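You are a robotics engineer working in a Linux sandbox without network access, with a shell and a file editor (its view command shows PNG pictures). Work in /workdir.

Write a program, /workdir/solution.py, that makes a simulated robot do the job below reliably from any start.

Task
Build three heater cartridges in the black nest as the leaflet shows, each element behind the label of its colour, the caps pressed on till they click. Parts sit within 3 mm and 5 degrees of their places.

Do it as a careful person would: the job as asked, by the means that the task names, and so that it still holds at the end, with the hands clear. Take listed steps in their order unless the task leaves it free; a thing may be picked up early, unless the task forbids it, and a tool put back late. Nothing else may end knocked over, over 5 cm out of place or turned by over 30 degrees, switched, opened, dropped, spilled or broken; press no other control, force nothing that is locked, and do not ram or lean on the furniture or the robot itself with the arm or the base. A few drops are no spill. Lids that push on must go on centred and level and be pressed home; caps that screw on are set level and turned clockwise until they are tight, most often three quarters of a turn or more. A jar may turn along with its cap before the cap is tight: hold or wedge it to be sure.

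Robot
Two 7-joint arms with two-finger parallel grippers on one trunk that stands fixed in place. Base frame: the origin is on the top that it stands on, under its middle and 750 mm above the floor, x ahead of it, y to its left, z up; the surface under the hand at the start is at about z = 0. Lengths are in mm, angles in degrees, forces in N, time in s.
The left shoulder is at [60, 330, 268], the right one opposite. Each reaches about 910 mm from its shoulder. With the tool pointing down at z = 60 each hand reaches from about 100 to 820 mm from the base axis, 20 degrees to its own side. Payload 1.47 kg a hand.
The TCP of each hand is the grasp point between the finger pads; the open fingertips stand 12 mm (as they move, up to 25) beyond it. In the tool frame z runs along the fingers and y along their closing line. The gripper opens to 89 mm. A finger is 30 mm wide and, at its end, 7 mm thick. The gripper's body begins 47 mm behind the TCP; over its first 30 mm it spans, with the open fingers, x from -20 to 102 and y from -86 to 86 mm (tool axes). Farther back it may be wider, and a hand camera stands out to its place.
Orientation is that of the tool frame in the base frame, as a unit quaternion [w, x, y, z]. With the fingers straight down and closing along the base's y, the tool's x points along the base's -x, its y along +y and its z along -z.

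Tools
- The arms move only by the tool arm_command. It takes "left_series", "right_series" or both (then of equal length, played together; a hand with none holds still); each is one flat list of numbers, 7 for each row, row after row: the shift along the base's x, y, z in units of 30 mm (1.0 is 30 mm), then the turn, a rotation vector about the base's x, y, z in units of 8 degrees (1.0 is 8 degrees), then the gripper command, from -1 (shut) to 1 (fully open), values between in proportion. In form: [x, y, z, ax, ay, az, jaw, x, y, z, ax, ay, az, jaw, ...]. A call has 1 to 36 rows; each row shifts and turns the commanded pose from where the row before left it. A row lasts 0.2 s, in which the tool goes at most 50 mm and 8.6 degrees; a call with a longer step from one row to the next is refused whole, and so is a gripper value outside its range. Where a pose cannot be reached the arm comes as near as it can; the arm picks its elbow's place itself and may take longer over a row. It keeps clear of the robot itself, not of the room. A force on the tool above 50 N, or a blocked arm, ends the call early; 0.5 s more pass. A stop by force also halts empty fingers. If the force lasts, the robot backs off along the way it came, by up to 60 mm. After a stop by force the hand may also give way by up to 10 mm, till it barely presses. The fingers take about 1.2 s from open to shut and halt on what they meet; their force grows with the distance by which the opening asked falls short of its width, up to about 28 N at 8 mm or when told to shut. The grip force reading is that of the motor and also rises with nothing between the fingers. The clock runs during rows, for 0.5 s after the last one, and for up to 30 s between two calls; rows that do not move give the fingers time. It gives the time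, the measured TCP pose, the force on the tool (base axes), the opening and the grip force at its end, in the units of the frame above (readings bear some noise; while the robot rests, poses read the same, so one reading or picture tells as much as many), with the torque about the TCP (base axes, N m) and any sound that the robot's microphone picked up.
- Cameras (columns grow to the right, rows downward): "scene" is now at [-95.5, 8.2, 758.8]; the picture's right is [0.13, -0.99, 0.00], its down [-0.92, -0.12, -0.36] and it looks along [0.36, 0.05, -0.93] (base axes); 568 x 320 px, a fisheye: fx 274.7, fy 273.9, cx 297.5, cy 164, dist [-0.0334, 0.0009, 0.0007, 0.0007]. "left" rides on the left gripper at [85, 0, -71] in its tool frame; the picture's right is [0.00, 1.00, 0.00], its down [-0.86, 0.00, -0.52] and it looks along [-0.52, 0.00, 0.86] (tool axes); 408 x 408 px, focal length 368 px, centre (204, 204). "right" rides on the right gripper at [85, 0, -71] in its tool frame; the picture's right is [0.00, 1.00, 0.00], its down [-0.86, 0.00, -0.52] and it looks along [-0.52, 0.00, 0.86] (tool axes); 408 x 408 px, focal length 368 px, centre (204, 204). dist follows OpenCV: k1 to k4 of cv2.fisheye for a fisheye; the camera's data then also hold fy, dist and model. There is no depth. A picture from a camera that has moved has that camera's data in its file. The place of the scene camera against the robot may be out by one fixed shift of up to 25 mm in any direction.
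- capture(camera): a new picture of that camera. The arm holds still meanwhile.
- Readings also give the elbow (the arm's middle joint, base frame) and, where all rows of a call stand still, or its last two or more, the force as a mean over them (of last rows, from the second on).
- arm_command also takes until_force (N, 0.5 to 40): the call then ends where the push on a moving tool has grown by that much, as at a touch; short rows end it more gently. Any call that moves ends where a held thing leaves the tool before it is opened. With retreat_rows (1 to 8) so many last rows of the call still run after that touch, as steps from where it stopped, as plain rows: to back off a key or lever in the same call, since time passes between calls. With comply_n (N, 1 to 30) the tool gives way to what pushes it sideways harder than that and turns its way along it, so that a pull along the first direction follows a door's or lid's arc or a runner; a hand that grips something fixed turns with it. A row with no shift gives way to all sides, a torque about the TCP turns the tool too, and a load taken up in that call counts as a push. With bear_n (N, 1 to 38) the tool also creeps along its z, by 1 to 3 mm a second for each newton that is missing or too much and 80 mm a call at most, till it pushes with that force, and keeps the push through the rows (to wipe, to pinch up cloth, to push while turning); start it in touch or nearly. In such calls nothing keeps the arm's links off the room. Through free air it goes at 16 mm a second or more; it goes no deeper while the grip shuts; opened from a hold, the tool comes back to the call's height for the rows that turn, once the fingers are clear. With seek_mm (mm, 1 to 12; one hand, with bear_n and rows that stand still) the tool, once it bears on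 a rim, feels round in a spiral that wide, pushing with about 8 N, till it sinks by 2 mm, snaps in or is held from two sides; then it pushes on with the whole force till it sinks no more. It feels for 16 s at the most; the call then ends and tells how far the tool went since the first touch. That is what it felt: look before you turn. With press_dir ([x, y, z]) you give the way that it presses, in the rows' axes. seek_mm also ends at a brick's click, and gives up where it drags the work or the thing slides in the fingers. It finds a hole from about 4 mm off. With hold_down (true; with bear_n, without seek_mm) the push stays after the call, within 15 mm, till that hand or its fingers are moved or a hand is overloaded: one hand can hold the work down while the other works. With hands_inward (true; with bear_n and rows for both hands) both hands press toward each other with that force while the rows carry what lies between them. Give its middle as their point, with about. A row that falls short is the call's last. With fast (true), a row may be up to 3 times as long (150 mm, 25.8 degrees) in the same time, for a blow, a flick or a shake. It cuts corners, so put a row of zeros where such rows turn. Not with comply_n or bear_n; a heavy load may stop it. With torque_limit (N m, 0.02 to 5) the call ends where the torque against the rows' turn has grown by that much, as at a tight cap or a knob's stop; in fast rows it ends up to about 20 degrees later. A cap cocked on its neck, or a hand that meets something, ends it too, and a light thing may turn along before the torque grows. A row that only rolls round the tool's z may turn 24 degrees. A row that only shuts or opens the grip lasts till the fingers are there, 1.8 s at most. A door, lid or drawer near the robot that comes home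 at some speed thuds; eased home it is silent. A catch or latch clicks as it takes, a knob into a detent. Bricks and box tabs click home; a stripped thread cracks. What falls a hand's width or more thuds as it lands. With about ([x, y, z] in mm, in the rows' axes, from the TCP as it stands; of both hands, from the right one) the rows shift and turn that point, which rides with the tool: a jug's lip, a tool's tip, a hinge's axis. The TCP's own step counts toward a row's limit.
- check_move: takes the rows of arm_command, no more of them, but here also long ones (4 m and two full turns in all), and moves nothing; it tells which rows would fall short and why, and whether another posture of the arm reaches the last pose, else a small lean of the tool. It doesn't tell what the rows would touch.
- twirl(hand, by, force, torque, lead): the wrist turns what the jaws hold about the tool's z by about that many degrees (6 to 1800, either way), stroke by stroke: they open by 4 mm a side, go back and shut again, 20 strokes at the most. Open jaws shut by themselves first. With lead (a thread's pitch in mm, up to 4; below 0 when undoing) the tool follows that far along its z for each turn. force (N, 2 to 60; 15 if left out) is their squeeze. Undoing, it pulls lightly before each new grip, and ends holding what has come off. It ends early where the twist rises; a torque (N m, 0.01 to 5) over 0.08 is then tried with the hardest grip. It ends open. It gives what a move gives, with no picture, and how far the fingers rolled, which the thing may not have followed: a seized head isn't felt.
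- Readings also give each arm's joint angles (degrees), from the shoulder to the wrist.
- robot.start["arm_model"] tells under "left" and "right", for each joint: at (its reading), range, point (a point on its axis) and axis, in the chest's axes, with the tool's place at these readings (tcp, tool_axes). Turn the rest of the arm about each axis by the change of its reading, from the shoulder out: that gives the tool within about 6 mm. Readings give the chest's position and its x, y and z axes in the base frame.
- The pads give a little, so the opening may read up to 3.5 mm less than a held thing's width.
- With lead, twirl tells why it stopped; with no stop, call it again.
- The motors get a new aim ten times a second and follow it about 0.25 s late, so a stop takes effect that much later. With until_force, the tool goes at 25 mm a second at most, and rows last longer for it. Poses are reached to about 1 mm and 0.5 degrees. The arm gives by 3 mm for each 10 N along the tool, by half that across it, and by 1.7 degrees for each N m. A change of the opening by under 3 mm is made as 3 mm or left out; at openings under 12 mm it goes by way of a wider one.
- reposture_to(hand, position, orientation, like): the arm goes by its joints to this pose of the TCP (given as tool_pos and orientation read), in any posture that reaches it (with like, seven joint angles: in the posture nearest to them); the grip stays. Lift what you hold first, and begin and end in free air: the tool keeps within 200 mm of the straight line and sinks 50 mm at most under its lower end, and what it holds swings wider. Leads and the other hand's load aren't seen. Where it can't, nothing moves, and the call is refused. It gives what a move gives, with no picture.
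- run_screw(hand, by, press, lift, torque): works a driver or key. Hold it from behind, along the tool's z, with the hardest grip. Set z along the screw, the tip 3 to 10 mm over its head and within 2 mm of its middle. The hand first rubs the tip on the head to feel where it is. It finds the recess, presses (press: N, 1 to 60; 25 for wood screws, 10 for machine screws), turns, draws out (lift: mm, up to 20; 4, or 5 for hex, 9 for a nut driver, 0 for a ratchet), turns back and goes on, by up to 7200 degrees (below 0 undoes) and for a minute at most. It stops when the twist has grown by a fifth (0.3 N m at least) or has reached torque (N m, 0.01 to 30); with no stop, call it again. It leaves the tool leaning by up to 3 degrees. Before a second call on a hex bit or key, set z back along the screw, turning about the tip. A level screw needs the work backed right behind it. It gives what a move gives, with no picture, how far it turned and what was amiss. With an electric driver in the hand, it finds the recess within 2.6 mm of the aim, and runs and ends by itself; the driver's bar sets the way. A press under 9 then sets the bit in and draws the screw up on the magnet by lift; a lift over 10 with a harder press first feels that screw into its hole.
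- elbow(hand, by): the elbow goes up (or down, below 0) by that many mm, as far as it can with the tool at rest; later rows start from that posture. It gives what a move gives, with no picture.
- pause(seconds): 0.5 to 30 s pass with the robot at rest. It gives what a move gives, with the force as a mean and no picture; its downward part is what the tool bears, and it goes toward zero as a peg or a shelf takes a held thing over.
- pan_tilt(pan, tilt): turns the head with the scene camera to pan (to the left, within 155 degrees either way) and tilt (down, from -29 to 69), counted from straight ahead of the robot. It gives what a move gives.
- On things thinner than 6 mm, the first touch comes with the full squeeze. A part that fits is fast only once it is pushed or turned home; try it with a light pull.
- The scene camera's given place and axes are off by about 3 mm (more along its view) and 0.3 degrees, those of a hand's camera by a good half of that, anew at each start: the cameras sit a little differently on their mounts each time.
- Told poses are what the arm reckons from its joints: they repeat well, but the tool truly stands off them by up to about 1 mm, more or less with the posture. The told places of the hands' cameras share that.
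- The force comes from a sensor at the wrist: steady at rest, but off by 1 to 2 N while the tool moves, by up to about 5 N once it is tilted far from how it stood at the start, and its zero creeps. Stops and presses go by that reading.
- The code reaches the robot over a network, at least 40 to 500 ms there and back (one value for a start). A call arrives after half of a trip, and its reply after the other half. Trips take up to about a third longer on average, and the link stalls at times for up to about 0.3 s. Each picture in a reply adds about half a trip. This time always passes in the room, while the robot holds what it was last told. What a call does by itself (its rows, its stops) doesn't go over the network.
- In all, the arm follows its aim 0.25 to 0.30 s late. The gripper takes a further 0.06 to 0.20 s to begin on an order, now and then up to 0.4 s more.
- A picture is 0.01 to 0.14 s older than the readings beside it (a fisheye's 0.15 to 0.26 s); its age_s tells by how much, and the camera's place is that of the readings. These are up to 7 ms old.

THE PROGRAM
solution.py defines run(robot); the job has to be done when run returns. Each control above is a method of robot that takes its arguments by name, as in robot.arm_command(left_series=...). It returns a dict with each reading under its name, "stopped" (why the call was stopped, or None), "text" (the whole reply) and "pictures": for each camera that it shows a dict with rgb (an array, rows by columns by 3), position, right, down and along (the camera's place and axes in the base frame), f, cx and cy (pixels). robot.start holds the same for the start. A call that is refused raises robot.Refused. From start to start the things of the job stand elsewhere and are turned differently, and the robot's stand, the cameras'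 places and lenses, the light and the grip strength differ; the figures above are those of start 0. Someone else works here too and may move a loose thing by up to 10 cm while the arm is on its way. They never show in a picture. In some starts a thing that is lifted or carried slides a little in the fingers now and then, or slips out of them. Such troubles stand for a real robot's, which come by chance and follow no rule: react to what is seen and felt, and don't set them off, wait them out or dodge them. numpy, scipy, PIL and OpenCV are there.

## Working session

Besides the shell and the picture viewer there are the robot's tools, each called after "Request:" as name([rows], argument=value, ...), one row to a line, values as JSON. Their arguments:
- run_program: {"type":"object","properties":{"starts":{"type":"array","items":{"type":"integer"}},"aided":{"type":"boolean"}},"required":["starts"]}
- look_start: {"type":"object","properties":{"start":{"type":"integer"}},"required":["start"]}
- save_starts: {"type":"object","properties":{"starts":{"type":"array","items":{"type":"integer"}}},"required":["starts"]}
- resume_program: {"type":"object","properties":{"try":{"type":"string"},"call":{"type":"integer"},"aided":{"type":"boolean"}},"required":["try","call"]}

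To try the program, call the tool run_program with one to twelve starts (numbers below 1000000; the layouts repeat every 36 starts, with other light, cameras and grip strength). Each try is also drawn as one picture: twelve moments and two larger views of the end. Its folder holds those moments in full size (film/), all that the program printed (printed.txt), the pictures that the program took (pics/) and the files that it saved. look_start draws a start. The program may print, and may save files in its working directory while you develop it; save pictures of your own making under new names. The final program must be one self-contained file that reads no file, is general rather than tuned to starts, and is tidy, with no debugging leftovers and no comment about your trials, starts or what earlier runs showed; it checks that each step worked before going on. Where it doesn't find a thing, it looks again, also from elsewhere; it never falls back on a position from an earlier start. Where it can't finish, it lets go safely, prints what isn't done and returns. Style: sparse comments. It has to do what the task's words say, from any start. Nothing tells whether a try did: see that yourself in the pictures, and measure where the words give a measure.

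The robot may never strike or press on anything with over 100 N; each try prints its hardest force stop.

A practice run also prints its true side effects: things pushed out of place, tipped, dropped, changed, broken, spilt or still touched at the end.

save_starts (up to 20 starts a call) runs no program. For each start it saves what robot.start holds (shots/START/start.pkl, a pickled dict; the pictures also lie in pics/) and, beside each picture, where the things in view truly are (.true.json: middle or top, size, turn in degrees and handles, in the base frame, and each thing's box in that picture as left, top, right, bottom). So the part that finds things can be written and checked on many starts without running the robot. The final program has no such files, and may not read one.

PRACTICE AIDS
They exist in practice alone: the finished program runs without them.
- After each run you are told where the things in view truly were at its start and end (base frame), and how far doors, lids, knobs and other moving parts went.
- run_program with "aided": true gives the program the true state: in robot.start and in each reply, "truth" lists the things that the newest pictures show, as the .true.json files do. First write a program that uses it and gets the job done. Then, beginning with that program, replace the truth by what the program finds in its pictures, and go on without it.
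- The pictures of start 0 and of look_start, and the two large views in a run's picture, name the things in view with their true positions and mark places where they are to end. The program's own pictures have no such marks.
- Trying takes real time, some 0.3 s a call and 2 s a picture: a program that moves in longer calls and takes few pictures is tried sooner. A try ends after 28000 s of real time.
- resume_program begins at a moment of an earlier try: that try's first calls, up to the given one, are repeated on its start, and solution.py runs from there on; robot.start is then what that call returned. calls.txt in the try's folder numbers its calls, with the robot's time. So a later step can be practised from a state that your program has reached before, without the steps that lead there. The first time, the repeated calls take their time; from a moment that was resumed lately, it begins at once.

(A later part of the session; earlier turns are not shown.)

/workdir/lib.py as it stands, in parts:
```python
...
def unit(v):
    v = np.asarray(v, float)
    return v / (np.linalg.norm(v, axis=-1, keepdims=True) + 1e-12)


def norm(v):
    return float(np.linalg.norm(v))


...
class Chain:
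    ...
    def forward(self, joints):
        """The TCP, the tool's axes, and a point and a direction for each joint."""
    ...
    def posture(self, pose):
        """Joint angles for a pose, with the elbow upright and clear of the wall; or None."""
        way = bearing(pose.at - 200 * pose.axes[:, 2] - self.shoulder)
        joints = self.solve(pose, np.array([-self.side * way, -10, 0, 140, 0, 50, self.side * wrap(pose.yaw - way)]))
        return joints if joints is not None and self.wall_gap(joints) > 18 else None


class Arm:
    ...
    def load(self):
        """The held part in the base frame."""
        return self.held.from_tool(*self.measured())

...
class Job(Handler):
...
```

```bash
cd /workdir && grep -v "^mouth" runs/016_start0/log.txt | grep -n -A22 "^pick" | cut -c1-260 | head -70; python3 -c "
import pickle
s=pickle.load(open('shots/0/start.pkl','rb'))
print(s['arm_model']['left'])"
```

```text
65:pick barrel upright [224.69  57.65   0.  ] left -133.86 30 cost 30.48 back 45
66-swing [ 75.  -6.   0. 145. -29.  61. -40.] [-1. -0.  1.  0.  0. -0. -0.]
67-left at [221.9  55.2 115.2] err [0.09 0.54 0.06] F [0.9, 0.4, 0.5] w 88.7 0.0 t 58.9 gap 641 
68-PIC 19 left
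69-confirm barrel [224.69  57.65   0.  ] [225.    55.79   0.  ] upright 0.62
70-left at [191.1  20.9 115.1] err [ 0.17  0.55 -0.04] F [1.1, 0.6, 0.4] w 49.9 0.0 t 61.1 gap 606 
71-left at [216.3  47.7  51.7] err [-0.14  0.81  0.32] F [1.3, 0.7, 0.3] w 49.9 0.0 t 64.7 gap 632 
72-left at [216.3  46.5  51.8] err [-0.14 -0.39  0.42] F [1.2, 0.3, 0.5] w 31.9 19.8 t 66.2 gap 631 
73-PIC 20 left
74-held [14.47  0.   51.09] [-0.5   0.   -0.87] seen [-0.71 -0.07  0.  ] 0.96
75-left at [216.5  46.9 151.7] err [0.06 0.01 0.32] F [0.9, 0.8, 0.0] w 31.9 19.6 t 68.2 gap 633 
76-aside Pose(at=array([403.41, 250.4 ,  29.  ]), yaw=-61.0, lean=-60.01594443035688) lying [415.77 228.11  16.  ]
77-swing [ -14.  -13.   -1.  163.   85.   57. -145.] [ 1.  0. -1. -0. -0. -0.  0.]
78-left at [403.6 250.9 128.9] err [ 0.19  0.5  -0.1 ] F [0.9, -0.7, 0.3] w 31.9 19.9 t 72.0 gap 915 
79-left at [403.6 250.8  53.5] err [ 0.19  0.4  -0.5 ] F [1.0, -0.9, 0.5] w 31.9 19.2 t 75.7 gap 938 
80-left at [403.3 250.3  29.2] err [-0.11 -0.1   6.2 ] F [0.9, -0.8, 1.4] w 31.9 20.2 t 78.8 gap 945 stopped in row 12 (left hand): the force on the tool changed by as much as was asked; the commanded pose now lies on the row's line, as far along as t
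81-set down at 0.2
82-left at [403.3 250.2  29.1] err [ 0.  -0.1 -0.1] F [1.3, -0.8, 0.5] w 44.1 0.0 t 80.0 gap 945 
83-left at [384.6 284.5  51.7] err [ 0.08  0.08 -0.04] F [1.1, -0.8, 0.4] w 44.1 0.1 t 81.3 gap 946 
84-left at [384.2 284.2 125.2] err [-0.32 -0.22  0.2 ] F [0.9, -0.6, 0.4] w 44.1 0.0 t 82.7 gap 917 
85-XLAID barrel 0 [415.77 228.11  16.  ] [-0.48  0.87 -0.  ]
86:pick barrel upright [ 390.13 -254.94    0.  ] right 57.8 30 cost 32.67 back 45
87-swing [-25. -37.   0. 133.   0.  84. -90.] [ 1. -0. -1.  0. -0. -0.  0.]
88-left at [322.4 453.  330.8] err [-0.53  0.34  0.8 ] F [0.3, -0.4, 0.2] w 44.1 0.0 t 85.8 gap 859 
89-swing [ 24.   5.   0. 131. -17.  70. -24.] [-3.  0.  4. -0. -0.  0.  1.]
90-right at [ 392.4 -251.6  115. ] err [ 0.06 -0.18 -0.14] F [0.3, -0.3, 0.0] w 88.7 0.2 t 87.9 gap 285 
91-PIC 21 right
92-confirm by edges barrel [ 390.13 -254.94    0.  ] [ 389.   -255.19    0.  ] 0.88 10928 []
93-right at [ 415.  -213.8  115.5] err [-0.2  -0.2   0.36] F [0.3, -0.2, -0.3] w 49.9 0.0 t 90.1 gap 299 
94-right at [ 395.3 -245.6   51. ] err [-0.28 -0.85 -0.38] F [0.2, -0.3, 0.0] w 49.9 0.1 t 93.8 gap 303 
95-right at [ 395.1 -244.3   52.2] err [-0.48  0.45  0.82] F [-0.2, -0.4, 3.1] w 31.3 21.8 t 95.8 gap 303 
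96-PIC 22 right
97-held [15.27  0.   51.48] [-0.5   0.   -0.86] seen [-0.39 -0.2   0.  ] 0.77
98-right at [ 395.7 -245.   151.2] err [ 0.12 -0.25 -0.18] F [0.4, -0.3, -0.6] w 31.3 21.7 t 97.8 gap 281 
99-aside Pose(at=array([ 438.67, -221.35,   28.72]), yaw=16.0, lean=-59.77140030658089) lying [ 463.83 -214.13   16.  ]
100-swing [ 14. -22.  -0. 144.   0.  59. -44.] [-0.  0.  0. -0.  0.  0. -0.]
101-right at [ 395.9 -245.   200.1] err [ 0.32 -0.25  0.1 ] F [0.2, -0.5, -0.4] w 31.3 21.7 t 99.8 gap 242 
102-refused Pose(at=array([ 438.67, -221.35,  128.72]), yaw=16.0, lean=-59.77140030658089) [ 16.    14.75  -0.   175.24  -0.01 -69.75  -0.  ] it found no way there; nothing moved
103-aside Pose(at=array([ 455.11, -255.7 ,   28.72]), yaw=-37.0, lean=-59.77140030658089) lying [ 476.01 -271.45   16.  ]
104-swing [ 33.  -4.   1. 154. -90.  55. 145.] [-2.  0.  2.  0. -0. -0.  0.]
105-right at [ 455.  -255.1  128.2] err [-0.11  0.6  -0.52] F [-1.3, 0.6, -0.8] w 31.3 21.7 t 104.5 gap 274 
106-right at [ 455.4 -255.8   53.5] err [ 0.29 -0.1  -0.22] F [-1.1, 0.8, -0.5] w 31.3 21.8 t 108.2 gap 315 
107-right at [ 455.4 -255.5   27.4] err [0.29 0.2  4.68] F [-1.0, 1.0, 0.5] w 31.3 21.7 t 111.3 gap 330 stopped in row 13 (right hand): the force on the tool changed by as much as was asked; the commanded pose now lies on the row's line, as far along as 
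108-set down at -1.32
--
113:pick barrel lying [ 496.78 -287.09   16.  ] right 143.0 33 cost 32.2 back 45
114-swing [ 16.  -7.   1. 152. -63.  30. -71.] [ 3.  0. -3. -0. -0.  1.  0.]
115-right at [ 460.  -259.5  109.4] err [ 0.08 -0.18 -0.29] F [-0.6, 0.3, -0.1] w 43.5 0.0 t 120.6 gap 260 
116-PIC 23 right
117-confirm by edges barrel [ 496.78 -287.09   16.  ] [ 498.23 -284.76   16.  ] 0.8 9087 []
118-right at [ 425.  -229.9  110. ] err [-0.27  0.24  0.31] F [-0.8, 0.5, -0.7] w 49.6 0.1 t 122.8 gap 255 
119-right at [ 466.2 -261.9   30. ] err [-0.45 -0.78 -0.07] F [-1.1, 0.5, -0.2] w 49.6 0.0 t 127.3 gap 284 
120-right at [ 466.2 -261.8   30. ] err [-0.45 -0.68 -0.07] F [-1.0, 0.4, -0.3] w 30.7 22.3 t 129.3 gap 284 
121-PIC 24 right
122-held [-25.35   0.    33.5 ] [ 0.84  0.   -0.54] seen [ 0.45 -0.37  0.  ] 0.52
123-right at [ 466.  -260.8  129.9] err [-0.65  0.32 -0.17] F [-0.7, 0.1, -0.1] w 30.7 21.4 t 131.3 gap 256 
124-aside Pose(at=array([ 437.28, -286.53,   30.31]), yaw=-37.0, lean=32.97200315881028) lying [ 426.5  -278.41   16.  ]
125-swing [ -4.  12.  -0. 120.  18.  78.  25.] [ 2. -0. -2.  0.  0.  0.  0.]
126-right at [ 437.5 -286.5  130.7] err [0.22 0.03 0.39] F [0.9, -1.0, -0.4] w 30.7 22.1 t 135.0 gap 248 
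127-right at [ 436.9 -286.9   54.8] err [-0.38 -0.37 -0.51] F [0.7, -0.6, -0.2] w 30.7 21.2 t 138.7 gap 251 
128-right at [ 437.  -286.2   30.1] err [-0.28  0.33  5.79] F [0.7, -0.7, 0.6] w 30.7 22.2 t 141.9 gap 253 stopped in row 13 (right hand): the force on the tool changed by as much as was asked; the commanded pose now lies on the row's line, as far along as 
129-set down at -0.21
130-right at [ 437.  -286.2   30. ] err [ 0.   0.  -0.1] F [1.0, -0.4, -0.1] w 44.4 0.1 t 143.1 gap 253 
131-right at [ 456.8 -301.4   67.8] err [ 0.23 -0.53 -0.07] F [0.8, -0.6, -0.7] w 44.4 0.0 t 144.4 gap 237 
132-right at [ 457.  -301.5  124.7] err [ 0.43 -0.63 -0.3 ] F [1.2, -0.5, -0.3] w 44.4 0.0 t 145.6 gap 235 
133-XLAID barrel 1 [ 426.5  -278.41   16.  ] [ 0.8 -0.6 -0. ]
134:pick red upright [360.07  67.86   0.  ] right 82.98 30 cost 33.0 back 45
135-swing [  4. -12.  -0. 134.   0.  57.  41.] [-1. -0.  1.  0.  0. -0.  0.]
136-right at [ 456.2 -300.7  200. ] err [-0.37  0.17  0.  ] F [0.4, -0.6, -0.1] w 44.4 0.2 t 147.5 gap 262 
137-swing [ 53.   6.   0. 114.   0.  59. -30.] [-0.  0.  0. -0.  0.  0. -0.]
{'at': [60.87, -20.6, -22.03, 121.53, -7.76, 77.85, -138.28], 'range': [[-175.0, 175.0], [-116.0, 118.0], [-175.0, 175.0], [-3.0, 181.0], [-175.0, 175.0], [-95.0, 178.0], [-175.0, 175.0]], 'point': [[60.0, 330.0, 0.0], [60.0, 330.0, 0.0], [9.8, 420.1, 274.3], [49.2, 389.9, 291.4], [317.9, 163.8, 294.0], [317.9, 163.8, 294.0], [374.5, 113.3, 197.0]], 'axis': [[0.0, 0.0, -1.0], [0.8735, 0.4868, 0.0], [0.1713, -0.3074, -0.936], [0.6388, 0.758, -0.132], [-0.7289, 0.6512, 0.2115], [0.6662, 0.7458, 0.0], [0.0008, -0.0008, 1.0]], 'slides': [False, False, False, False, False, False, False], 'tcp': [374.4, 113.4, 47.2], 'tool_axes': [[-1.0, 0.0011, 0.0008], [0.0011, 1.0, 0.0008], [-0.0008,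 0.0008, -1.0]]}
```

```bash
cd /workdir && grep -h "^refused" runs/01[0-6]*/log.txt | cut -c1-250 | grep -v "lean=-5[67]" | head -20; echo; grep -h "^no route" runs/016*/log.txt | wc -l; cat runs/016_start0/calls.txt | tail -40 | cut -c1-200
```

```text
refused Pose(at=array([  50.41, -174.79,  122.9 ]), yaw=58.03793311960504, lean=12) [ 23.81 -92.12  56.29 168.33  51.97 109.42 -25.7 ] it found no way there; nothing moved
refused Pose(at=array([  50.41, -174.79,  122.9 ]), yaw=58.03793311960504, lean=12) [ 23.81 -92.12  56.29 168.33  51.97 109.42 -25.7 ] it found no way there; nothing moved
refused Pose(at=array([  50.41, -174.79,  122.9 ]), yaw=58.03793311960504, lean=12) [ 23.81 -92.12  56.29 168.33  51.97 109.42 -25.7 ] it found no way there; nothing moved
refused Pose(at=array([ 142.82, -280.07,  112.33]), yaw=2.565616860582864, lean=30) [ 15.62 -45.3   -0.21 172.93   6.34  81.82  10.42] it found no way there; nothing moved
refused Pose(at=array([ 142.82, -280.07,  112.33]), yaw=2.565616860582864, lean=30) [ 15.62 -45.3   -0.21 172.93   6.34  81.82  10.42] it found no way there; nothing moved
refused Pose(at=array([ 142.82, -280.07,  112.33]), yaw=2.565616860582864, lean=30) [ 15.62 -45.3   -0.21 172.93   6.34  81.82  10.42] it found no way there; nothing moved
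refused Pose(at=array([ 142.82, -280.07,  112.33]), yaw=2.565616860582864, lean=30) [ 15.62 -45.3   -0.21 172.93   6.34  81.82  10.42] it found no way there; nothing moved
refused Pose(at=array([ 142.82, -280.07,  112.33]), yaw=2.565616860582864, lean=30) [ 15.62 -45.3   -0.21 172.93   6.34  81.82  10.42] it found no way there; nothing moved
refused Pose(at=array([ 142.82, -280.07,  112.33]), yaw=2.565616860582864, lean=30) [ 15.62 -45.3   -0.21 172.93   6.34  81.82  10.42] it found no way there; nothing moved
refused Pose(at=array([ 142.82, -280.07,  112.33]), yaw=2.565616860582864, lean=30) [ 15.62 -45.3   -0.21 172.93   6.34  81.82  10.42] it found no way there; nothing moved
refused Pose(at=array([ 140.22, -276.  ,  112.33]), yaw=62.565616860582864, lean=30) [ 49.58 -45.31   0.21 172.94  -6.31  81.84 -10.36] it found no way there; nothing moved
refused Pose(at=array([ 140.22, -276.  ,  112.33]), yaw=62.565616860582864, lean=30) [ 49.58 -45.31   0.21 172.94  -6.31  81.84 -10.36] it found no way there; nothing moved
refused Pose(at=array([ 140.22, -276.  ,  112.33]), yaw=62.565616860582864, lean=30) [ 49.58 -45.31   0.21 172.94  -6.31  81.84 -10.36] it found no way there; nothing moved
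refused Pose(at=array([ 140.22, -276.  ,  112.33]), yaw=62.565616860582864, lean=30) [ 49.58 -45.31   0.21 172.94  -6.31  81.84 -10.36] it found no way there; nothing moved
refused Pose(at=array([ 140.22, -276.  ,  112.33]), yaw=62.565616860582864, lean=30) [ 49.58 -45.31   0.21 172.94  -6.31  81.84 -10.36] it found no way there; nothing moved
refused Pose(at=array([ 140.22, -276.  ,  112.33]), yaw=62.565616860582864, lean=30) [ 49.58 -45.31   0.21 172.94  -6.31  81.84 -10.36] it found no way there; nothing moved
refused Pose(at=array([ 140.22, -276.  ,  112.33]), yaw=62.565616860582864, lean=30) [ 49.58 -45.31   0.21 172.94  -6.31  81.84 -10.36] it found no way there; nothing moved
refused Pose(at=array([ 141.31, -265.25,  106.91]), yaw=77.56561686058286, lean=36) [ 60.61 -34.6    0.29 169.83  -9.75  79.72 -11.99] it found no way there; nothing moved
refused Pose(at=array([ 141.31, -265.25,  106.91]), yaw=77.56561686058286, lean=36) [ 60.61 -34.6    0.29 169.83  -9.75  79.72 -11.99] it found no way there; nothing moved
refused Pose(at=array([ 141.31, -265.25,  106.91]), yaw=77.56561686058286, lean=36) [ 60.61 -34.6    0.29 169.83  -9.75  79.72 -11.99] it found no way there; nothing moved

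0
168 309.8 s capture
169 311.7 s reposture_to
170 311.8 s capture
171 315.8 s reposture_to
172 315.8 s capture
173 318.5 s reposture_to
174 318.6 s capture
175 321.1 s reposture_to
176 325.9 s reposture_to
177 326.0 s capture
178 328.4 s reposture_to
179 328.5 s capture
180 331.7 s reposture_to
181 334.2 s reposture_to
182 334.3 s capture
183 337.2 s reposture_to
184 340.2 s reposture_to
185 340.3 s capture
186 343.7 s reposture_to
187 343.7 s capture
188 345.7 s reposture_to
189 345.8 s capture
190 347.7 s reposture_to
191 350.3 s reposture_to
192 350.4 s capture
193 353.1 s reposture_to
194 353.1 s capture
195 356.2 s reposture_to
196 358.3 s reposture_to
197 358.3 s capture
198 358.9 s check_move
199 360.8 s arm_command
200 365.3 s arm_command
201 367.3 s arm_command
202 367.4 s capture
203 369.3 s arm_command
204 378.1 s arm_command
205 379.3 s arm_command
206 381.1 s arm_command
207 383.2 s reposture_to
```

```bash
cd /workdir && grep -v "^mouth" runs/016_start0/log.txt | sed -n '134,420p' | grep -E "^(pick|aside|refused|XL|XF|set|held|looked|confirm|TROUBLE)" | cut -c1-330; grep -v "^mouth" runs/016_start0/log.txt | grep -B14 -m1 -A3 "461.88, 273.63,  40.09" | cut -c1-220
```

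```text
pick red upright [360.07  67.86   0.  ] right 82.98 30 cost 33.0 back 45
confirm red [360.07  67.86   0.  ] [360.18  69.13   0.  ] upright 0.69
held [26.02  0.   69.82] [-0.5   0.   -0.86] seen [-2.54  0.14  0.  ] 0.73
aside Pose(at=array([ 452.69, -175.27,   24.7 ]), yaw=-74.0, lean=-59.74451436702523) lying [ 463.83 -214.13   12.  ]
set down at 0.7
XLAID red 0 [ 463.83 -214.13   12.  ] [-0.28  0.96  0.  ]
pick wick upright [  48.47 -200.11    0.  ] right 65.12 30 cost 20.39 back 45
confirm wick [  48.47 -200.11    0.  ] [  47.64 -197.26    0.  ] upright 0.9
held [14.    0.   49.75] [-0.5   0.   -0.87] seen [ 0.16 -2.7   0.  ] 0.41
aside Pose(at=array([ 344.59, -532.73,   25.25]), yaw=13.0, lean=-59.8841560263657) lying [ 373.88 -525.97   12.4 ]
set down at -0.15
XLAID wick 0 [ 373.88 -525.97   12.4 ] [-0.97 -0.22 -0.  ]
pick cap upright [ 206.63 -294.39    0.  ] right 13.62 30 cost 20.39 back 45
confirm cap [ 206.63 -294.39    0.  ] [ 210.18 -294.55    0.  ] upright 0.76
held [13.2   0.   27.76] [-0.5   0.   -0.86] seen [-0.36 -0.51  0.  ] 0.56
aside Pose(at=array([ 464.92, -492.62,   21.93]), yaw=-159.0, lean=-59.844759008821825) lying [ 443.79 -500.73   19.4 ]
set down at 3.07
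XLAID cap 0 [ 443.79 -500.73   19.4 ] [ 0.93  0.36 -0.  ]
pick cap lying [ 436.32 -503.6    19.4 ] right 21.0 33 cost 31.81 back 45
confirm by edges cap [ 436.32 -503.6    19.4 ] [ 431.74 -506.98   19.4 ] 0.14 6647 []
looked at [ 443.79 -500.73   19.4 ] [('cap', 'upright', [468.0, -490.0], 0.65), ('wick', 'lying', [375.0, -530.0], 0.7), ('cap', 'upright', [312.0, -435.0], 0.65), ('cap', 'upright', [368.0, -353.0], 0.66)] MISSING []
pick cap lying [ 436.32 -503.6    19.4 ] right 21.0 29 cost 44.48 back 45
confirm by edges cap [ 436.32 -503.6    19.4 ] [ 434.76 -501.75   19.4 ] 0.13 6915 []
pick cap lying [ 436.32 -503.6    19.4 ] right 21.0 29 cost 44.5 back 45
confirm by edges cap [ 436.32 -503.6    19.4 ] [ 435.05 -502.61   19.4 ] 0.13 6886 []
XFAIL cap 1
pick seal upright [ 195.91 -132.01    0.  ] right 100.54 30 cost 23.23 back 45
confirm seal [ 195.91 -132.01    0.  ] [ 195.1  -131.42   -0.  ] upright 0.91
held [12.99  0.   28.05] [-0.5   0.   -0.87] seen [-0.43 -0.52  0.  ] 0.7
aside Pose(at=array([213.76,  81.71,  15.19]), yaw=207.0, lean=-59.97342347736247) lying [189.89  69.54  12.4 ]
set down at 9.81
XLAID seal 0 [189.89  69.54  12.4 ] [ 0.89  0.45 -0.  ]
looked at [296.29 -80.08  24.  ] [('seal', 'upright', [367.0, -106.0], 0.78), ('seal', 'upright', [390.0, -10.0], 0.77), ('seal', 'upright', [206.0, 77.0], 0.57)] MISSING ['barrel', 'wick', 'cap', 'red', 'yellow', 'blue']
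looked at [296.29 -80.08  24.  ] [('seal', 'upright', [367.0, -106.0], 0.78), ('seal', 'upright', [390.0, -10.0], 0.77), ('seal', 'upright', [206.0, 77.0], 0.57)] MISSING ['barrel', 'wick', 'cap', 'red', 'yellow', 'blue']
looked at [296.29 -80.08  24.  ] [('seal', 'upright', [367.0, -106.0], 0.78), ('seal', 'upright', [390.0, -10.0], 0.77), ('seal', 'upright', [206.0, 80.0], 0.61)] MISSING ['barrel', 'wick', 'cap', 'red', 'yellow', 'blue']
looked at [220. -90.   0.] [('wick', 'upright', [170.0, 29.0], 0.79), ('seal', 'upright', [367.0, -106.0], 0.78), ('seal', 'upright', [206.0, 80.0], 0.61), ('seal', 'upright', [390.0, -10.0], 0.77)] MISSING ['barrel', 'wick', 'cap', 'red', 'yellow', 'blue']
looked at [400. -90.   0.] [('seal', 'upright', [367.0, -106.0], 0.78), ('seal', 'lying', [393.0, -14.0], 0.78), ('wick', 'upright', [445.0, 14.0], 0.84), ('barrel', 'lying', [430.0, -280.0], 0.52)] MISSING ['barrel', 'wick', 'cap', 'red', 'yellow', 'blue']
looked at [220.  90.   0.] [('seal', 'upright', [204.0, 77.0], 0.64), ('wick', 'upright', [170.0, 29.0], 0.79), ('blue', 'upright', [151.0, 121.0], 0.67)] MISSING ['barrel', 'wick', 'cap', 'red', 'yellow']
looked at [400.  90.   0.] [('barrel', 'upright', [424.0, 141.0], 0.8), ('wick', 'upright', [445.0, 14.0], 0.84), ('seal', 'lying', [393.0, -14.0], 0.78), ('barrel', 'lying', [413.0, 227.0], 0.8), ('seal', 'upright', [204.0, 77.0], 0.64), ('seal', 'upright', [367.0, -106.0], 0.78)] MISSING ['wick', 'cap', 'red', 'yellow']
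looked at [ 220. -270.    0.] [('seal', 'lying', [378.0, -344.0], 0.39)] MISSING ['wick', 'cap', 'red', 'yellow']
looked at [ 400. -270.    0.] [('barrel', 'lying', [427.0, -279.0], 0.75), ('red', 'lying', [464.0, -214.0], 0.53), ('cap', 'lying', [371.0, -349.0], 0.44), ('seal', 'lying', [372.0, -111.0], 0.75), ('cap', 'upright', [310.0, -436.0], 0.6)] MISSING ['wick', 'cap', 'yellow']
looked at [540. -90.   0.] [('wick', 'upright', [445.0, 14.0], 0.84), ('red', 'lying', [465.0, -213.0], 0.61), ('seal', 'lying', [393.0, -14.0], 0.78), ('seal', 'lying', [372.0, -111.0], 0.75)] MISSING ['wick', 'cap', 'yellow']
looked at [ 40. -90.   0.] [('wick', 'upright', [170.0, 29.0], 0.79)] MISSING ['wick', 'cap', 'yellow']
looked at [540.  90.   0.] [('wick', 'upright', [445.0, 14.0], 0.84), ('barrel', 'upright', [424.0, 141.0], 0.8), ('seal', 'lying', [393.0, -14.0], 0.78), ('barrel', 'lying', [413.0, 227.0], 0.8)] MISSING ['wick', 'cap', 'yellow']
looked at [40. 90.  0.] [('blue', 'upright', [151.0, 121.0], 0.78), ('wick', 'upright', [169.0, 29.0], 0.86), ('seal', 'upright', [204.0, 78.0], 0.88)] MISSING ['wick', 'cap', 'yellow']
looked at [ 540. -270.    0.] [('red', 'lying', [463.0, -213.0], 0.59), ('barrel', 'lying', [427.0, -279.0], 0.79), ('cap', 'lying', [371.0, -349.0], 0.44)] MISSING ['wick', 'cap', 'yellow']
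refused Pose(at=array([ 143.92, -210.  ,  230.  ]), yaw=30, lean=0.0) [ 81.18  14.64  -0.    98.21   0.01  67.15 111.18] it found no way there; nothing moved
looked at [  40. -270.    0.] [('seal', 'lying', [-34.0, -322.0], 0.4)] MISSING ['wick', 'cap', 'yellow']
looked at [220. 270.   0.] [('yellow', 'upright', [276.0, 219.0], 0.79), ('blue', 'upright', [151.0, 121.0], 0.78), ('seal', 'upright', [204.0, 78.0], 0.88), ('barrel', 'lying', [413.0, 227.0], 0.8)] MISSING ['wick', 'cap']
looked at [400. 270.   0.] [('barrel', 'lying', [411.0, 226.0], 0.83), ('barrel', 'upright', [422.0, 140.0], 0.8), ('yellow', 'upright', [276.0, 219.0], 0.79)] MISSING ['wick', 'cap']
looked at [ 220. -450.    0.] [('cap', 'upright', [310.0, -437.0], 0.77), ('cap', 'lying', [371.0, -349.0], 0.44)] MISSING ['wick', 'cap']
looked at [ 400. -450.    0.] [('cap', 'upright', [468.0, -490.0], 0.66), ('wick', 'lying', [376.0, -530.0], 0.72), ('cap', 'upright', [310.0, -437.0], 0.77), ('cap', 'upright', [368.0, -353.0], 0.71), ('barrel', 'lying', [427.0, -279.0], 0.79)] MISSING []
XFOUND [('wick', 'upright', [445.0, 14.0], 0.84), ('seal', 'lying', [393.0, -14.0], 0.78), ('seal', 'lying', [372.0, -111.0], 0.75), ('seal', 'upright', [204.0, 78.0], 0.88), ('wick', 'upright', [169.0, 29.0], 0.86), ('blue', 'upright', [151.0, 121.0], 0.78), ('barrel', 'lying', [427.0, -279.0], 0.79), ('red', 'lying', [463.0, -
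pick barrel lying [423.7  203.51  16.  ] left 119.16 33 cost 31.5 back 45
confirm barrel [423.7  203.51  16.  ] [424.16 203.24  16.  ] lying 0.63
held [-25.83   0.    33.81] [ 0.84  0.   -0.55] seen [ 0.04 -0.46  0.  ] 0.5
aside Pose(at=array([461.88, 273.63,  40.09]), yaw=-8.0, lean=-56.97416880655747) upright [476.01 271.65  26.  ]
refused Pose(at=array([461.88, 273.63, 140.09]), yaw=-8.0, lean=-56.97416880655747) [  8.01   5.95  -0.01 174.48  -0.   -57.41   0.01] it found no way there; nothing moved
aside Pose(at=array([408.85, 240.59,  40.09]), yaw=-61.0, lean=-56.97416880655747) upright [415.77 228.11  26.  ]
refused Pose(at=array([408.85, 240.59, 140.09]), yaw=-61.0, lean=-56.97416880655747) [  -9.36  -16.35   -0.97  162.52   84.1    52.74 -138.59] it found no way there; nothing moved
aside Pose(at=array([456.91, 226.81,  40.09]), yaw=-61.0, lean=-56.97416880655747) upright [463.83 214.33  26.  ]
refused Pose(at=array([456.91, 226.81, 140.09]), yaw=-61.0, lean=-56.97416880655747) [  -4.71   -7.18   -0.85  153.66   88.24   50.22 -138.82] it found no way there; nothing moved
aside Pose(at=array([417.91, 290.  ,  40.09]), yaw=-53.0, lean=-56.97416880655747) upright [426.5  278.61  26.  ]
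refused Pose(at=array([417.91, 290.  , 140.09]), yaw=-53.0, lean=-56.97416880655747) [ -17.36  -16.35   -0.97  162.52   84.1    52.74 -138.59] it found no way there; nothing moved
aside Pose(at=array([419.7 , 241.83,  40.09]), yaw=-106.0, lean=-56.97416880655747) upright [415.77 228.11  26.  ]
refused Pose(at=array([419.7 , 241.83, 140.09]), yaw=-106.0, lean=-56.97416880655747) [ -13.32   10.16   -0.3   131.25   47.72   80.38 -146.65] it found no way there; nothing moved
aside Pose(at=array([368.4 , 296.96,  40.09]), yaw=-53.0, lean=-56.97416880655747) upright [376.99 285.56  26.  ]
refused Pose(at=array([368.4 , 296.96, 140.09]), yaw=-53.0, lean=-56.97416880655747) [ -24.52  -26.91   -1.    171.     77.12   56.94 -136.85] it found no way there; nothing moved
TROUBLE there is no free place for the barrel
aside Pose(at=array([461.88, 273.63,  40.09]), yaw=-8.0, lean=-56.97416880655747) upright [476.01 271.65  26.  ]
refused Pose(at=array([461.88, 273.63, 140.09]), yaw=-8.0, lean=-56.97416880655747) [  8.01   5.95  -0.01 174.48  -0.   -57.41   0.01] it found no way there; nothing moved
aside Pose(at=array([408.85, 240.59,  40.09]), yaw=-61.0, lean=-56.97416880655747) upright [415.77 228.11  26.  ]
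refused Pose(at=array([408.85, 240.59, 140.09]), yaw=-61.0, lean=-56.97416880655747) [  -9.36  -16.35   -0.97  162.52   84.1    52.74 -138.59] it found no way there; nothing moved
aside Pose(at=array([456.91, 226.81,  40.09]), yaw=-61.0, lean=-56.97416880655747) upright [463.83 214.33  26.  ]
refused Pose(at=array([456.91, 226.81, 140.09]), yaw=-61.0, lean=-56.97416880655747) [  -4.71   -7.18   -0.85  153.66   88.24   50.22 -138.82] it found no way there; nothing moved
aside Pose(at=array([417.91, 290.  ,  40.09]), yaw=-53.0, lean=-56.97416880655747) upright [426.5  278.61  26.  ]
refused Pose(at=array([417.91, 290.  , 140.09]), yaw=-53.0, lean=-56.97416880655747) [ -17.36  -16.35   -0.97  162.52   84.1    52.74 -138.59] it found no way there; nothing moved
aside Pose(at=array([419.7 , 241.83,  40.09]), yaw=-106.0, lean=-56.97416880655747) upright [415.77 228.11  26.  ]
refused Pose(at=array([419.7 , 241.83, 140.09]), yaw=-106.0, lean=-56.97416880655747) [ -13.32   10.16   -0.3   131.25   47.72   80.38 -146.65] it found no way there; nothing moved
aside Pose(at=array([368.4 , 296.96,  40.09]), yaw=-53.0, lean=-56.97416880655747) upright [376.99 285.56  26.  ]
refused Pose(at=array([368.4 , 296.96, 140.09]), yaw=-53.0, lean=-56.97416880655747) [ -24.52  -26.91   -1.    171.     77.12   56.94 -136.85] it found no way there; nothing moved
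XFOUND [('wick', 'upright', [445.0, 14.0], 0.84), ('seal', 'lying', [393.0, -14.0], 0.78), ('seal', 'lying', [372.0, -111.0], 0.75), ('seal', 'upright', [204.0, 78.0], 0.88), ('wick', 'upright', [169.0, 29.0], 0.86), ('b
pick barrel lying [423.7  203.51  16.  ] left 119.16 33 cost 31.5 back 45
swing [ -8. -37.  -0. 133.   0.  84. -17.] [ 0.  0.  0. -0. -0. -0.  0.]
right at [ 347.4 -370.2  329.7] err [ 0.12  0.06 -0.3 ] F [-0.3, -0.3, -0.1] w 36.5 0.0 t 356.2 gap 245 
swing [  6. -18.  -1. 162.  62.  30.  71.] [-1.  0.  1. -0.  0.  0. -0.]
left at [401.2 243.6 109.4] err [-0.01 -0.21 -0.29] F [0.5, -0.7, 0.5] w 44.1 0.1 t 358.3 gap 913 
PIC 56 left
confirm barrel [423.7  203.51  16.  ] [424.16 203.24  16.  ] lying 0.63
left at [379.8 283.  109.7] err [-0.25 -0.    0.01] F [0.6, -0.8, 0.1] w 49.9 0.0 t 360.8 gap 926 
left at [405.2 237.7  30.2] err [ 0.13 -0.06  0.13] F [0.4, -0.8, 0.1] w 49.9 0.1 t 365.3 gap 894 
left at [405.  237.7  30.1] err [-0.07 -0.06  0.03] F [0.4, -0.8, 0.6] w 31.3 21.7 t 367.3 gap 894 
PIC 57 left
held [-25.83   0.    33.81] [ 0.84  0.   -0.55] seen [ 0.04 -0.46  0.  ] 0.5
left at [403.9 238.9 130.4] err [-1.17  1.14  0.33] F [0.9, -1.0, -0.2] w 31.3 21.1 t 369.3 gap 913 
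aside Pose(at=array([461.88, 273.63,  40.09]), yaw=-8.0, lean=-56.97416880655747) upright [476.01 271.65  26.  ]
refused Pose(at=array([461.88, 273.63, 140.09]), yaw=-8.0, lean=-56.97416880655747) [  8.01   5.95  -0.01 174.48  -0.   -57.41   0.01] it found no way there; nothing moved
aside Pose(at=array([408.85, 240.59,  40.09]), yaw=-61.0, lean=-56.97416880655747) upright [415.77 228.11  26.  ]
refused Pose(at=array([408.85, 240.59, 140.09]), yaw=-61.0, lean=-56.97416880655747) [  -9.36  -16.35   -0.97  162.52   84.1    52.74 -138.59] it found no way there; nothing moved
```

```bash
cd /workdir && grep -v "^mouth" runs/016_start7/log.txt | grep -B14 -m1 -A3 "^aside" | cut -c1-220;  grep -v "^mouth" runs/016_start7/log.txt | grep -E "^(pick|DROP|looked|confirm|BUILT|SEATED|TOUCH)" | cut -c1-300
```

```text
PIC 31 left
SEATED? barrel barrel [  0.25  -0.04 -18.  ] 0.77 stem 0.49 0.0 filled 0.24
BUILT barrel 1
pick barrel upright [250.36 285.7    0.  ] left -13.1 6 cost 45.6 back 0
swing [ 13. -45.   0. 170.  -0.  61.   0.] [-0. -0. -0.  0.  0. -0. -0.]
left at [259.8 283.6 124.3] err [-0.25  0.15 -0.31] F [0.6, -0.2, 0.2] w 43.5 0.0 t 144.9 gap 836 
PIC 32 left
confirm barrel [250.36 285.7    0.  ] [250.3  285.64   0.  ] upright 0.72
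left at [260.  283.5 124.3] err [ 0.02  0.12 -0.31] F [0.5, -0.4, 0.0] w 49.6 0.0 t 147.1 gap 835 
left at [252.8 285.3  54.6] err [-0.01  0.25  0.05] F [0.3, -0.1, 0.4] w 49.6 0.1 t 150.6 gap 837 
left at [252.6 284.9  54.7] err [-0.21 -0.15  0.15] F [0.3, -0.5, 0.5] w 31.3 21.6 t 152.6 gap 836 
PIC 33 left
held [ 3.35  0.   54.33] [-0.1   0.   -0.99] seen [ 0.09 -0.09  0.  ] 0.7
left at [252.2 285.3 154.9] err [-0.61  0.25  0.35] F [0.4, -0.7, -0.4] w 31.3 21.6 t 154.6 gap 837 
aside Pose(at=array([304.93, 364.42,  54.38]), yaw=8.0, lean=5.987485556322512) upright [302.62 364.1   26.  ]
swing [ -8. -36.   0. 160.  -0.  62.   0.] [ 0.  0. -0. -0.  0.  0.  0.]
left at [305.5 364.5 154.6] err [0.57 0.08 0.22] F [0.4, -0.5, 0.4] w 31.3 21.6 t 156.7 gap 837 
left at [304.9 364.2  79.2] err [-0.03 -0.22 -0.18] F [0.5, -0.6, 0.2] w 31.3 21.2 t 160.3 gap 845 
pick barrel upright [269.47 193.17   0.  ] left -93.15 0 cost 24.45 back 45
confirm barrel [269.47 193.17   0.  ] [270.97 192.3    0.  ] upright 0.74
looked at [270.97 192.3   26.  ] [('red', 'upright', [302.0, 251.0], 0.78), ('barrel', 'upright', [250.0, 286.0], 0.78), ('barrel', 'upright', [378.0, 183.0], 0.79), ('barrel', 'upright', [191.0, 68.0], 0.8), ('blue', 'upright', [84.0, 210.0], 0.66)] MISSING []
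pick barrel upright [191.15  68.35   0.  ] left -63.38 0 cost 23.4 back 45
confirm barrel [191.15  68.35   0.  ] [191.56  67.64   0.  ] upright 0.72
DROPPED barrel [231.73  73.32 126.31]
looked at [231.73  73.32 126.31] [('barrel', 'upright', [151.0, 61.0], 0.78), ('wick', 'upright', [204.0, -24.0], 0.93), ('seal', 'upright', [391.0, 26.0], 0.91), ('barrel', 'upright', [378.0, 183.0], 0.79), ('red', 'upright', [302.0, 251.0], 0.78)] MISSING []
pick barrel upright [151.28  61.5    0.  ] left -71.22 0 cost 23.65 back 45
confirm barrel [151.28  61.5    0.  ] [151.88  61.3    0.  ] upright 0.72
SEATED? barrel barrel [ -0.19  -0.05 -18.  ] 0.76 stem 0.45 0.0 filled 0.22
BUILT barrel 2
pick barrel upright [377.82 182.65   0.  ] left -54.87 0 cost 26.77 back 45
confirm barrel [377.82 182.65   0.  ] [378.97 182.09   0.  ] upright 0.72
SEATED? barrel barrel [  0.25  -0.04 -18.  ] 0.77 stem 0.49 0.0 filled 0.24
BUILT barrel 1
pick barrel upright [250.36 285.7    0.  ] left -13.1 6 cost 45.6 back 0
confirm barrel [250.36 285.7    0.  ] [250.3  285.64   0.  ] upright 0.72
pick barrel upright [302.62 364.1    0.  ] left 8.0 0 cost 20.92 back 20
confirm barrel [302.62 364.1    0.  ] [302.4  364.11   0.  ] upright 0.74
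SEATED? barrel barrel [  0.23   0.01 -18.  ] 0.71 stem 0.45 0.0 filled 0.21
BUILT barrel 0
pick red upright [301.75 251.47   0.  ] left -18.0 0 cost 21.28 back 20
confirm red [301.75 251.47   0.  ] [301.31 251.42   0.  ] upright 0.77
DROPPED red [300.36 211.1  133.11]
looked at [300.36 211.1  133.11] [('red', 'lying', [314.0, 339.0], 0.61), ('yellow', 'upright', [463.0, 311.0], 0.71)] MISSING []
pick red lying [305.94 307.61  12.51] left 75.85 33 cost 21.34 back 45
confirm red [305.94 307.61  12.51] [305.43 308.41  12.51] lying 0.72
pick red upright [337.28 368.97   0.  ] left 8.0 0 cost 25.84 back 45
confirm red [337.28 368.97   0.  ] [337.31 368.2    0.  ] upright 0.82
SEATED? red barrel [  0.08   0.46 -18.  ] 0.62 stem 0.95 1.0 filled 0.19
BUILT red 2
pick yellow upright [463.   311.22   0.  ] left -2.67 0 cost 27.26 back 45
confirm yellow [463.   311.22   0.  ] [462.15 311.82   0.  ] upright 0.83
SEATED? yellow barrel [  0.19   0.15 -18.  ] 0.64 stem 0.85 1.0 filled 0.19
BUILT yellow 1
pick blue upright [ 84.68 209.73   0.  ] left -78.4 21 cost 57.04 back 20
confirm blue [ 84.68 209.73   0.  ] [ 84.23 208.87   0.  ] upright 0.74
pick blue upright [135.71  96.99   0.  ] left -72.0 0 cost 20.92 back 20
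confirm blue [135.71  96.99   0.  ] [134.71  97.99   0.  ] upright 0.78
SEATED? blue barrel [  0.44  -0.38 -18.  ] 0.7 stem 0.95 1.0 filled 0.15
BUILT blue 0
pick wick upright [ 246.87 -143.04    0.  ] right 105.01 0 cost 29.33 back 45
confirm wick [ 246.87 -143.04    0.  ] [ 246.84 -142.28    0.  ] upright 0.93
DROPPED wick [ 264.75 -106.64  120.02]
looked at [ 264.75 -106.64  120.02] [('wick', 'upright', [204.0, -24.0], 0.93), ('cap', 'upright', [264.0, -225.0], 0.88), ('wick', 'upright', [391.0, -157.0], 0.82), ('wick', 'lying', [201.0, -238.0], 0.71), ('seal', 'upright', [408.0, -62.0], 0.91), ('cap', 'upright', [398.0, -229.0], 0.75), ('sea
pick wick lying [ 208.04 -257.35   12.4 ] right 109.55 33 cost 25.51 back 45
confirm wick [ 208.04 -257.35   12.4 ] [ 208.55 -256.81   12.4 ] lying 0.86
```

```bash
cd /workdir && cat > dev/t_sink.py <<'E'
from ld import *
import pickle
class R: pass
r=R(); r.start=pickle.load(open('/workdir/shots/0/start.pkl','rb'))
j=lib.Job(r); L,Rt=j.arms
def way(a,q0,q1):
    P=np.array([a.chain.forward(q)[0] for q in np.linspace(q0,q1,40)])
    d=lib.unit(P[-1]-P[0]); s=np.clip((P-P[0])@d,0,np.linalg.norm(P[-1]-P[0]))
    return round(min(P[0,2],P[-1,2])-P[:,2].min()), round(np.linalg.norm(P-P[0]-s[:,None]*d,axis=1).max())
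P=lib.Pose
q0=L.chain.posture(P(np.array([403.9,238.9,130.4]),119.16,33)); print(q0)
for q in ([8.01,5.95,-0.01,174.48,-0.,-57.41,0.01],[-9.36,-16.35,-0.97,162.52,84.1,52.74,-138.59],[-13.32,10.16,-0.3,131.25,47.72,80.38,-146.65]):
    print(way(L,q0,np.array(q)))
    for z in (200,300):
        qm=L.chain.posture(P(np.array([403.9,238.9,z]),-61,0)); print('  via',qm, way(L,q0,qm),way(L,qm,np.array(q)))
q0=L.chain.posture(P(np.array([216.5,46.9,151.7]),-133.86,30)); print('ok case',way(L,q0,np.array([-14,-13,-1,163,85,57,-145.])))
print('refused', way(Rt,np.array([14,-22,0,144,0,59,-44.]),np.array([16,14.75,0,175.24,0,-69.75,0])))
print('ok', way(Rt,np.array([14,-22,0,144,0,59,-44.]),np.array([33,-4,1,154,-90,55,145.])))
E
cd dev && python3 t_sink.py; cd ..; grep -v "^mouth" runs/016_start7/log.txt | grep -A28 "^pick red lying" | cut -c1-200
```

```text
[  6.37 -21.25  -0.72 161.58  56.18  32.23  78.01]
(39, 85)
  via [ 14.86 -20.28   0.   142.03   0.01  58.25 -46.13] (0, 29) (23, 43)
  via [ 14.86 -24.01   0.   128.44   0.01  75.57 -46.13] (0, 47) (9, 64)
(6, 10)
  via [ 14.86 -20.28   0.   142.03   0.01  58.25 -46.13] (0, 29) (0, 43)
  via [ 14.86 -24.01   0.   128.44   0.01  75.57 -46.13] (0, 47) (0, 53)
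(2, 16)
  via [ 14.86 -20.28   0.   142.03   0.01  58.25 -46.13] (0, 29) (0, 28)
  via [ 14.86 -24.01   0.   128.44   0.01  75.57 -46.13] (0, 47) (0, 16)
ok case (24, 62)
refused (29, 49)
ok (0, 55)
pick red lying [305.94 307.61  12.51] left 75.85 33 cost 21.34 back 45
swing [-25. -13.  -0. 153.  28.  65.  33.] [ 1. -0. -2.  0.  0. -0.  0.]
left at [317.1 354.3 109.6] err [-0.56  0.2  -0.13] F [0.6, 0.4, -0.2] w 19.6 0.2 t 207.8 gap 844 
PIC 41 left
confirm red [305.94 307.61  12.51] [305.43 308.41  12.51] lying 0.72
left at [328.5 398.7 109.1] err [-0.07  0.27 -0.63] F [1.1, -0.5, 0.0] w 25.7 0.1 t 210.5 gap 862 
left at [315.2 348.9  30.2] err [-0.53  0.4  -0.15] F [0.8, -0.1, 0.3] w 25.7 0.1 t 214.9 gap 872 
left at [315.  348.8  30.2] err [-0.73  0.3  -0.15] F [0.7, -0.2, 0.2] w 8.0 27.6 t 216.3 gap 872 
PIC 42 left
held [-25.24   0.    38.12] [ 0.9   0.   -0.43] seen [-0.83 -0.03  0.  ] 0.5
left at [314.8 348.1 130.5] err [-0.93 -0.4   0.15] F [1.2, -0.2, -0.6] w 8.0 28.4 t 218.4 gap 837 
aside Pose(at=array([305.  , 353.42,  39.26]), yaw=-90.0, lean=-64.33260256388779) upright [305. 330.  33.]
refused Pose(at=array([305.  , 353.42, 139.26]), yaw=-90.0, lean=-64.33260256388779) [ -44.48    1.27   -0.35  146.94   39.76   88.08 -158.05] it found no way there; nothing moved
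aside Pose(at=array([340.  , 353.42,  39.26]), yaw=-90.0, lean=-64.33260256388779) upright [340. 330.  33.]
refused Pose(at=array([340.  , 353.42, 139.26]), yaw=-90.0, lean=-64.33260256388779) [ -40.57    5.27   -0.35  142.05   43.     87.39 -155.91] it found no way there; nothing moved
aside Pose(at=array([340.53, 345.77,  39.26]), yaw=98.0, lean=-64.33260256388779) upright [337.28 368.97  33.  ]
swing [ 33.   5.   0. 142. -43.  87. 156.] [-6.  0.  6. -0. -0.  1.  0.]
left at [340.8 345.3 139. ] err [ 0.27 -0.47 -0.26] F [1.4, -0.8, 0.4] w 8.0 28.4 t 223.4 gap 690 
left at [340.4 346.   63.5] err [-0.13  0.23 -0.76] F [1.2, -1.0, 0.5] w 8.0 28.1 t 227.1 gap 694 
left at [340.9 345.4  39.6] err [ 0.37 -0.37  6.34] F [1.6, -1.2, 1.3] w 8.0 27.5 t 230.2 gap 694 stopped in row 12 (left hand): the force on the tool changed by as much as was asked; the commanded po
set down at 0.34
left at [340.8 345.4  39.5] err [-0.1  0.  -0.1] F [1.5, -0.9, 0.5] w 19.6 0.0 t 231.4 gap 694 
left at [346.  305.8  58.8] err [-0.45  0.64 -0.16] F [1.8, -0.7, 0.6] w 19.6 0.2 t 232.6 gap 654 
left at [346.  305.5 124.8] err [-0.45  0.34 -0.2 ] F [1.4, -0.6, 0.0] w 19.6 0.0 t 234.1 gap 652 
pick red upright [337.28 368.97   0.  ] left 8.0 0 cost 25.84 back 45
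swing [ -8. -44.   0. 169.  -0.  54.   0.] [ 0. -0. -0. -0. -0.  0.  0.]
left at [292.7 362.4 132.5] err [-0.01 -0.31  0.48] F [0.7, -0.5, 0.3] w 19.6 0.0 t 238.6 gap 832 
PIC 43 left
confirm red [337.28 368.97   0.  ] [337.31 368.2    0.  ] upright 0.82
```

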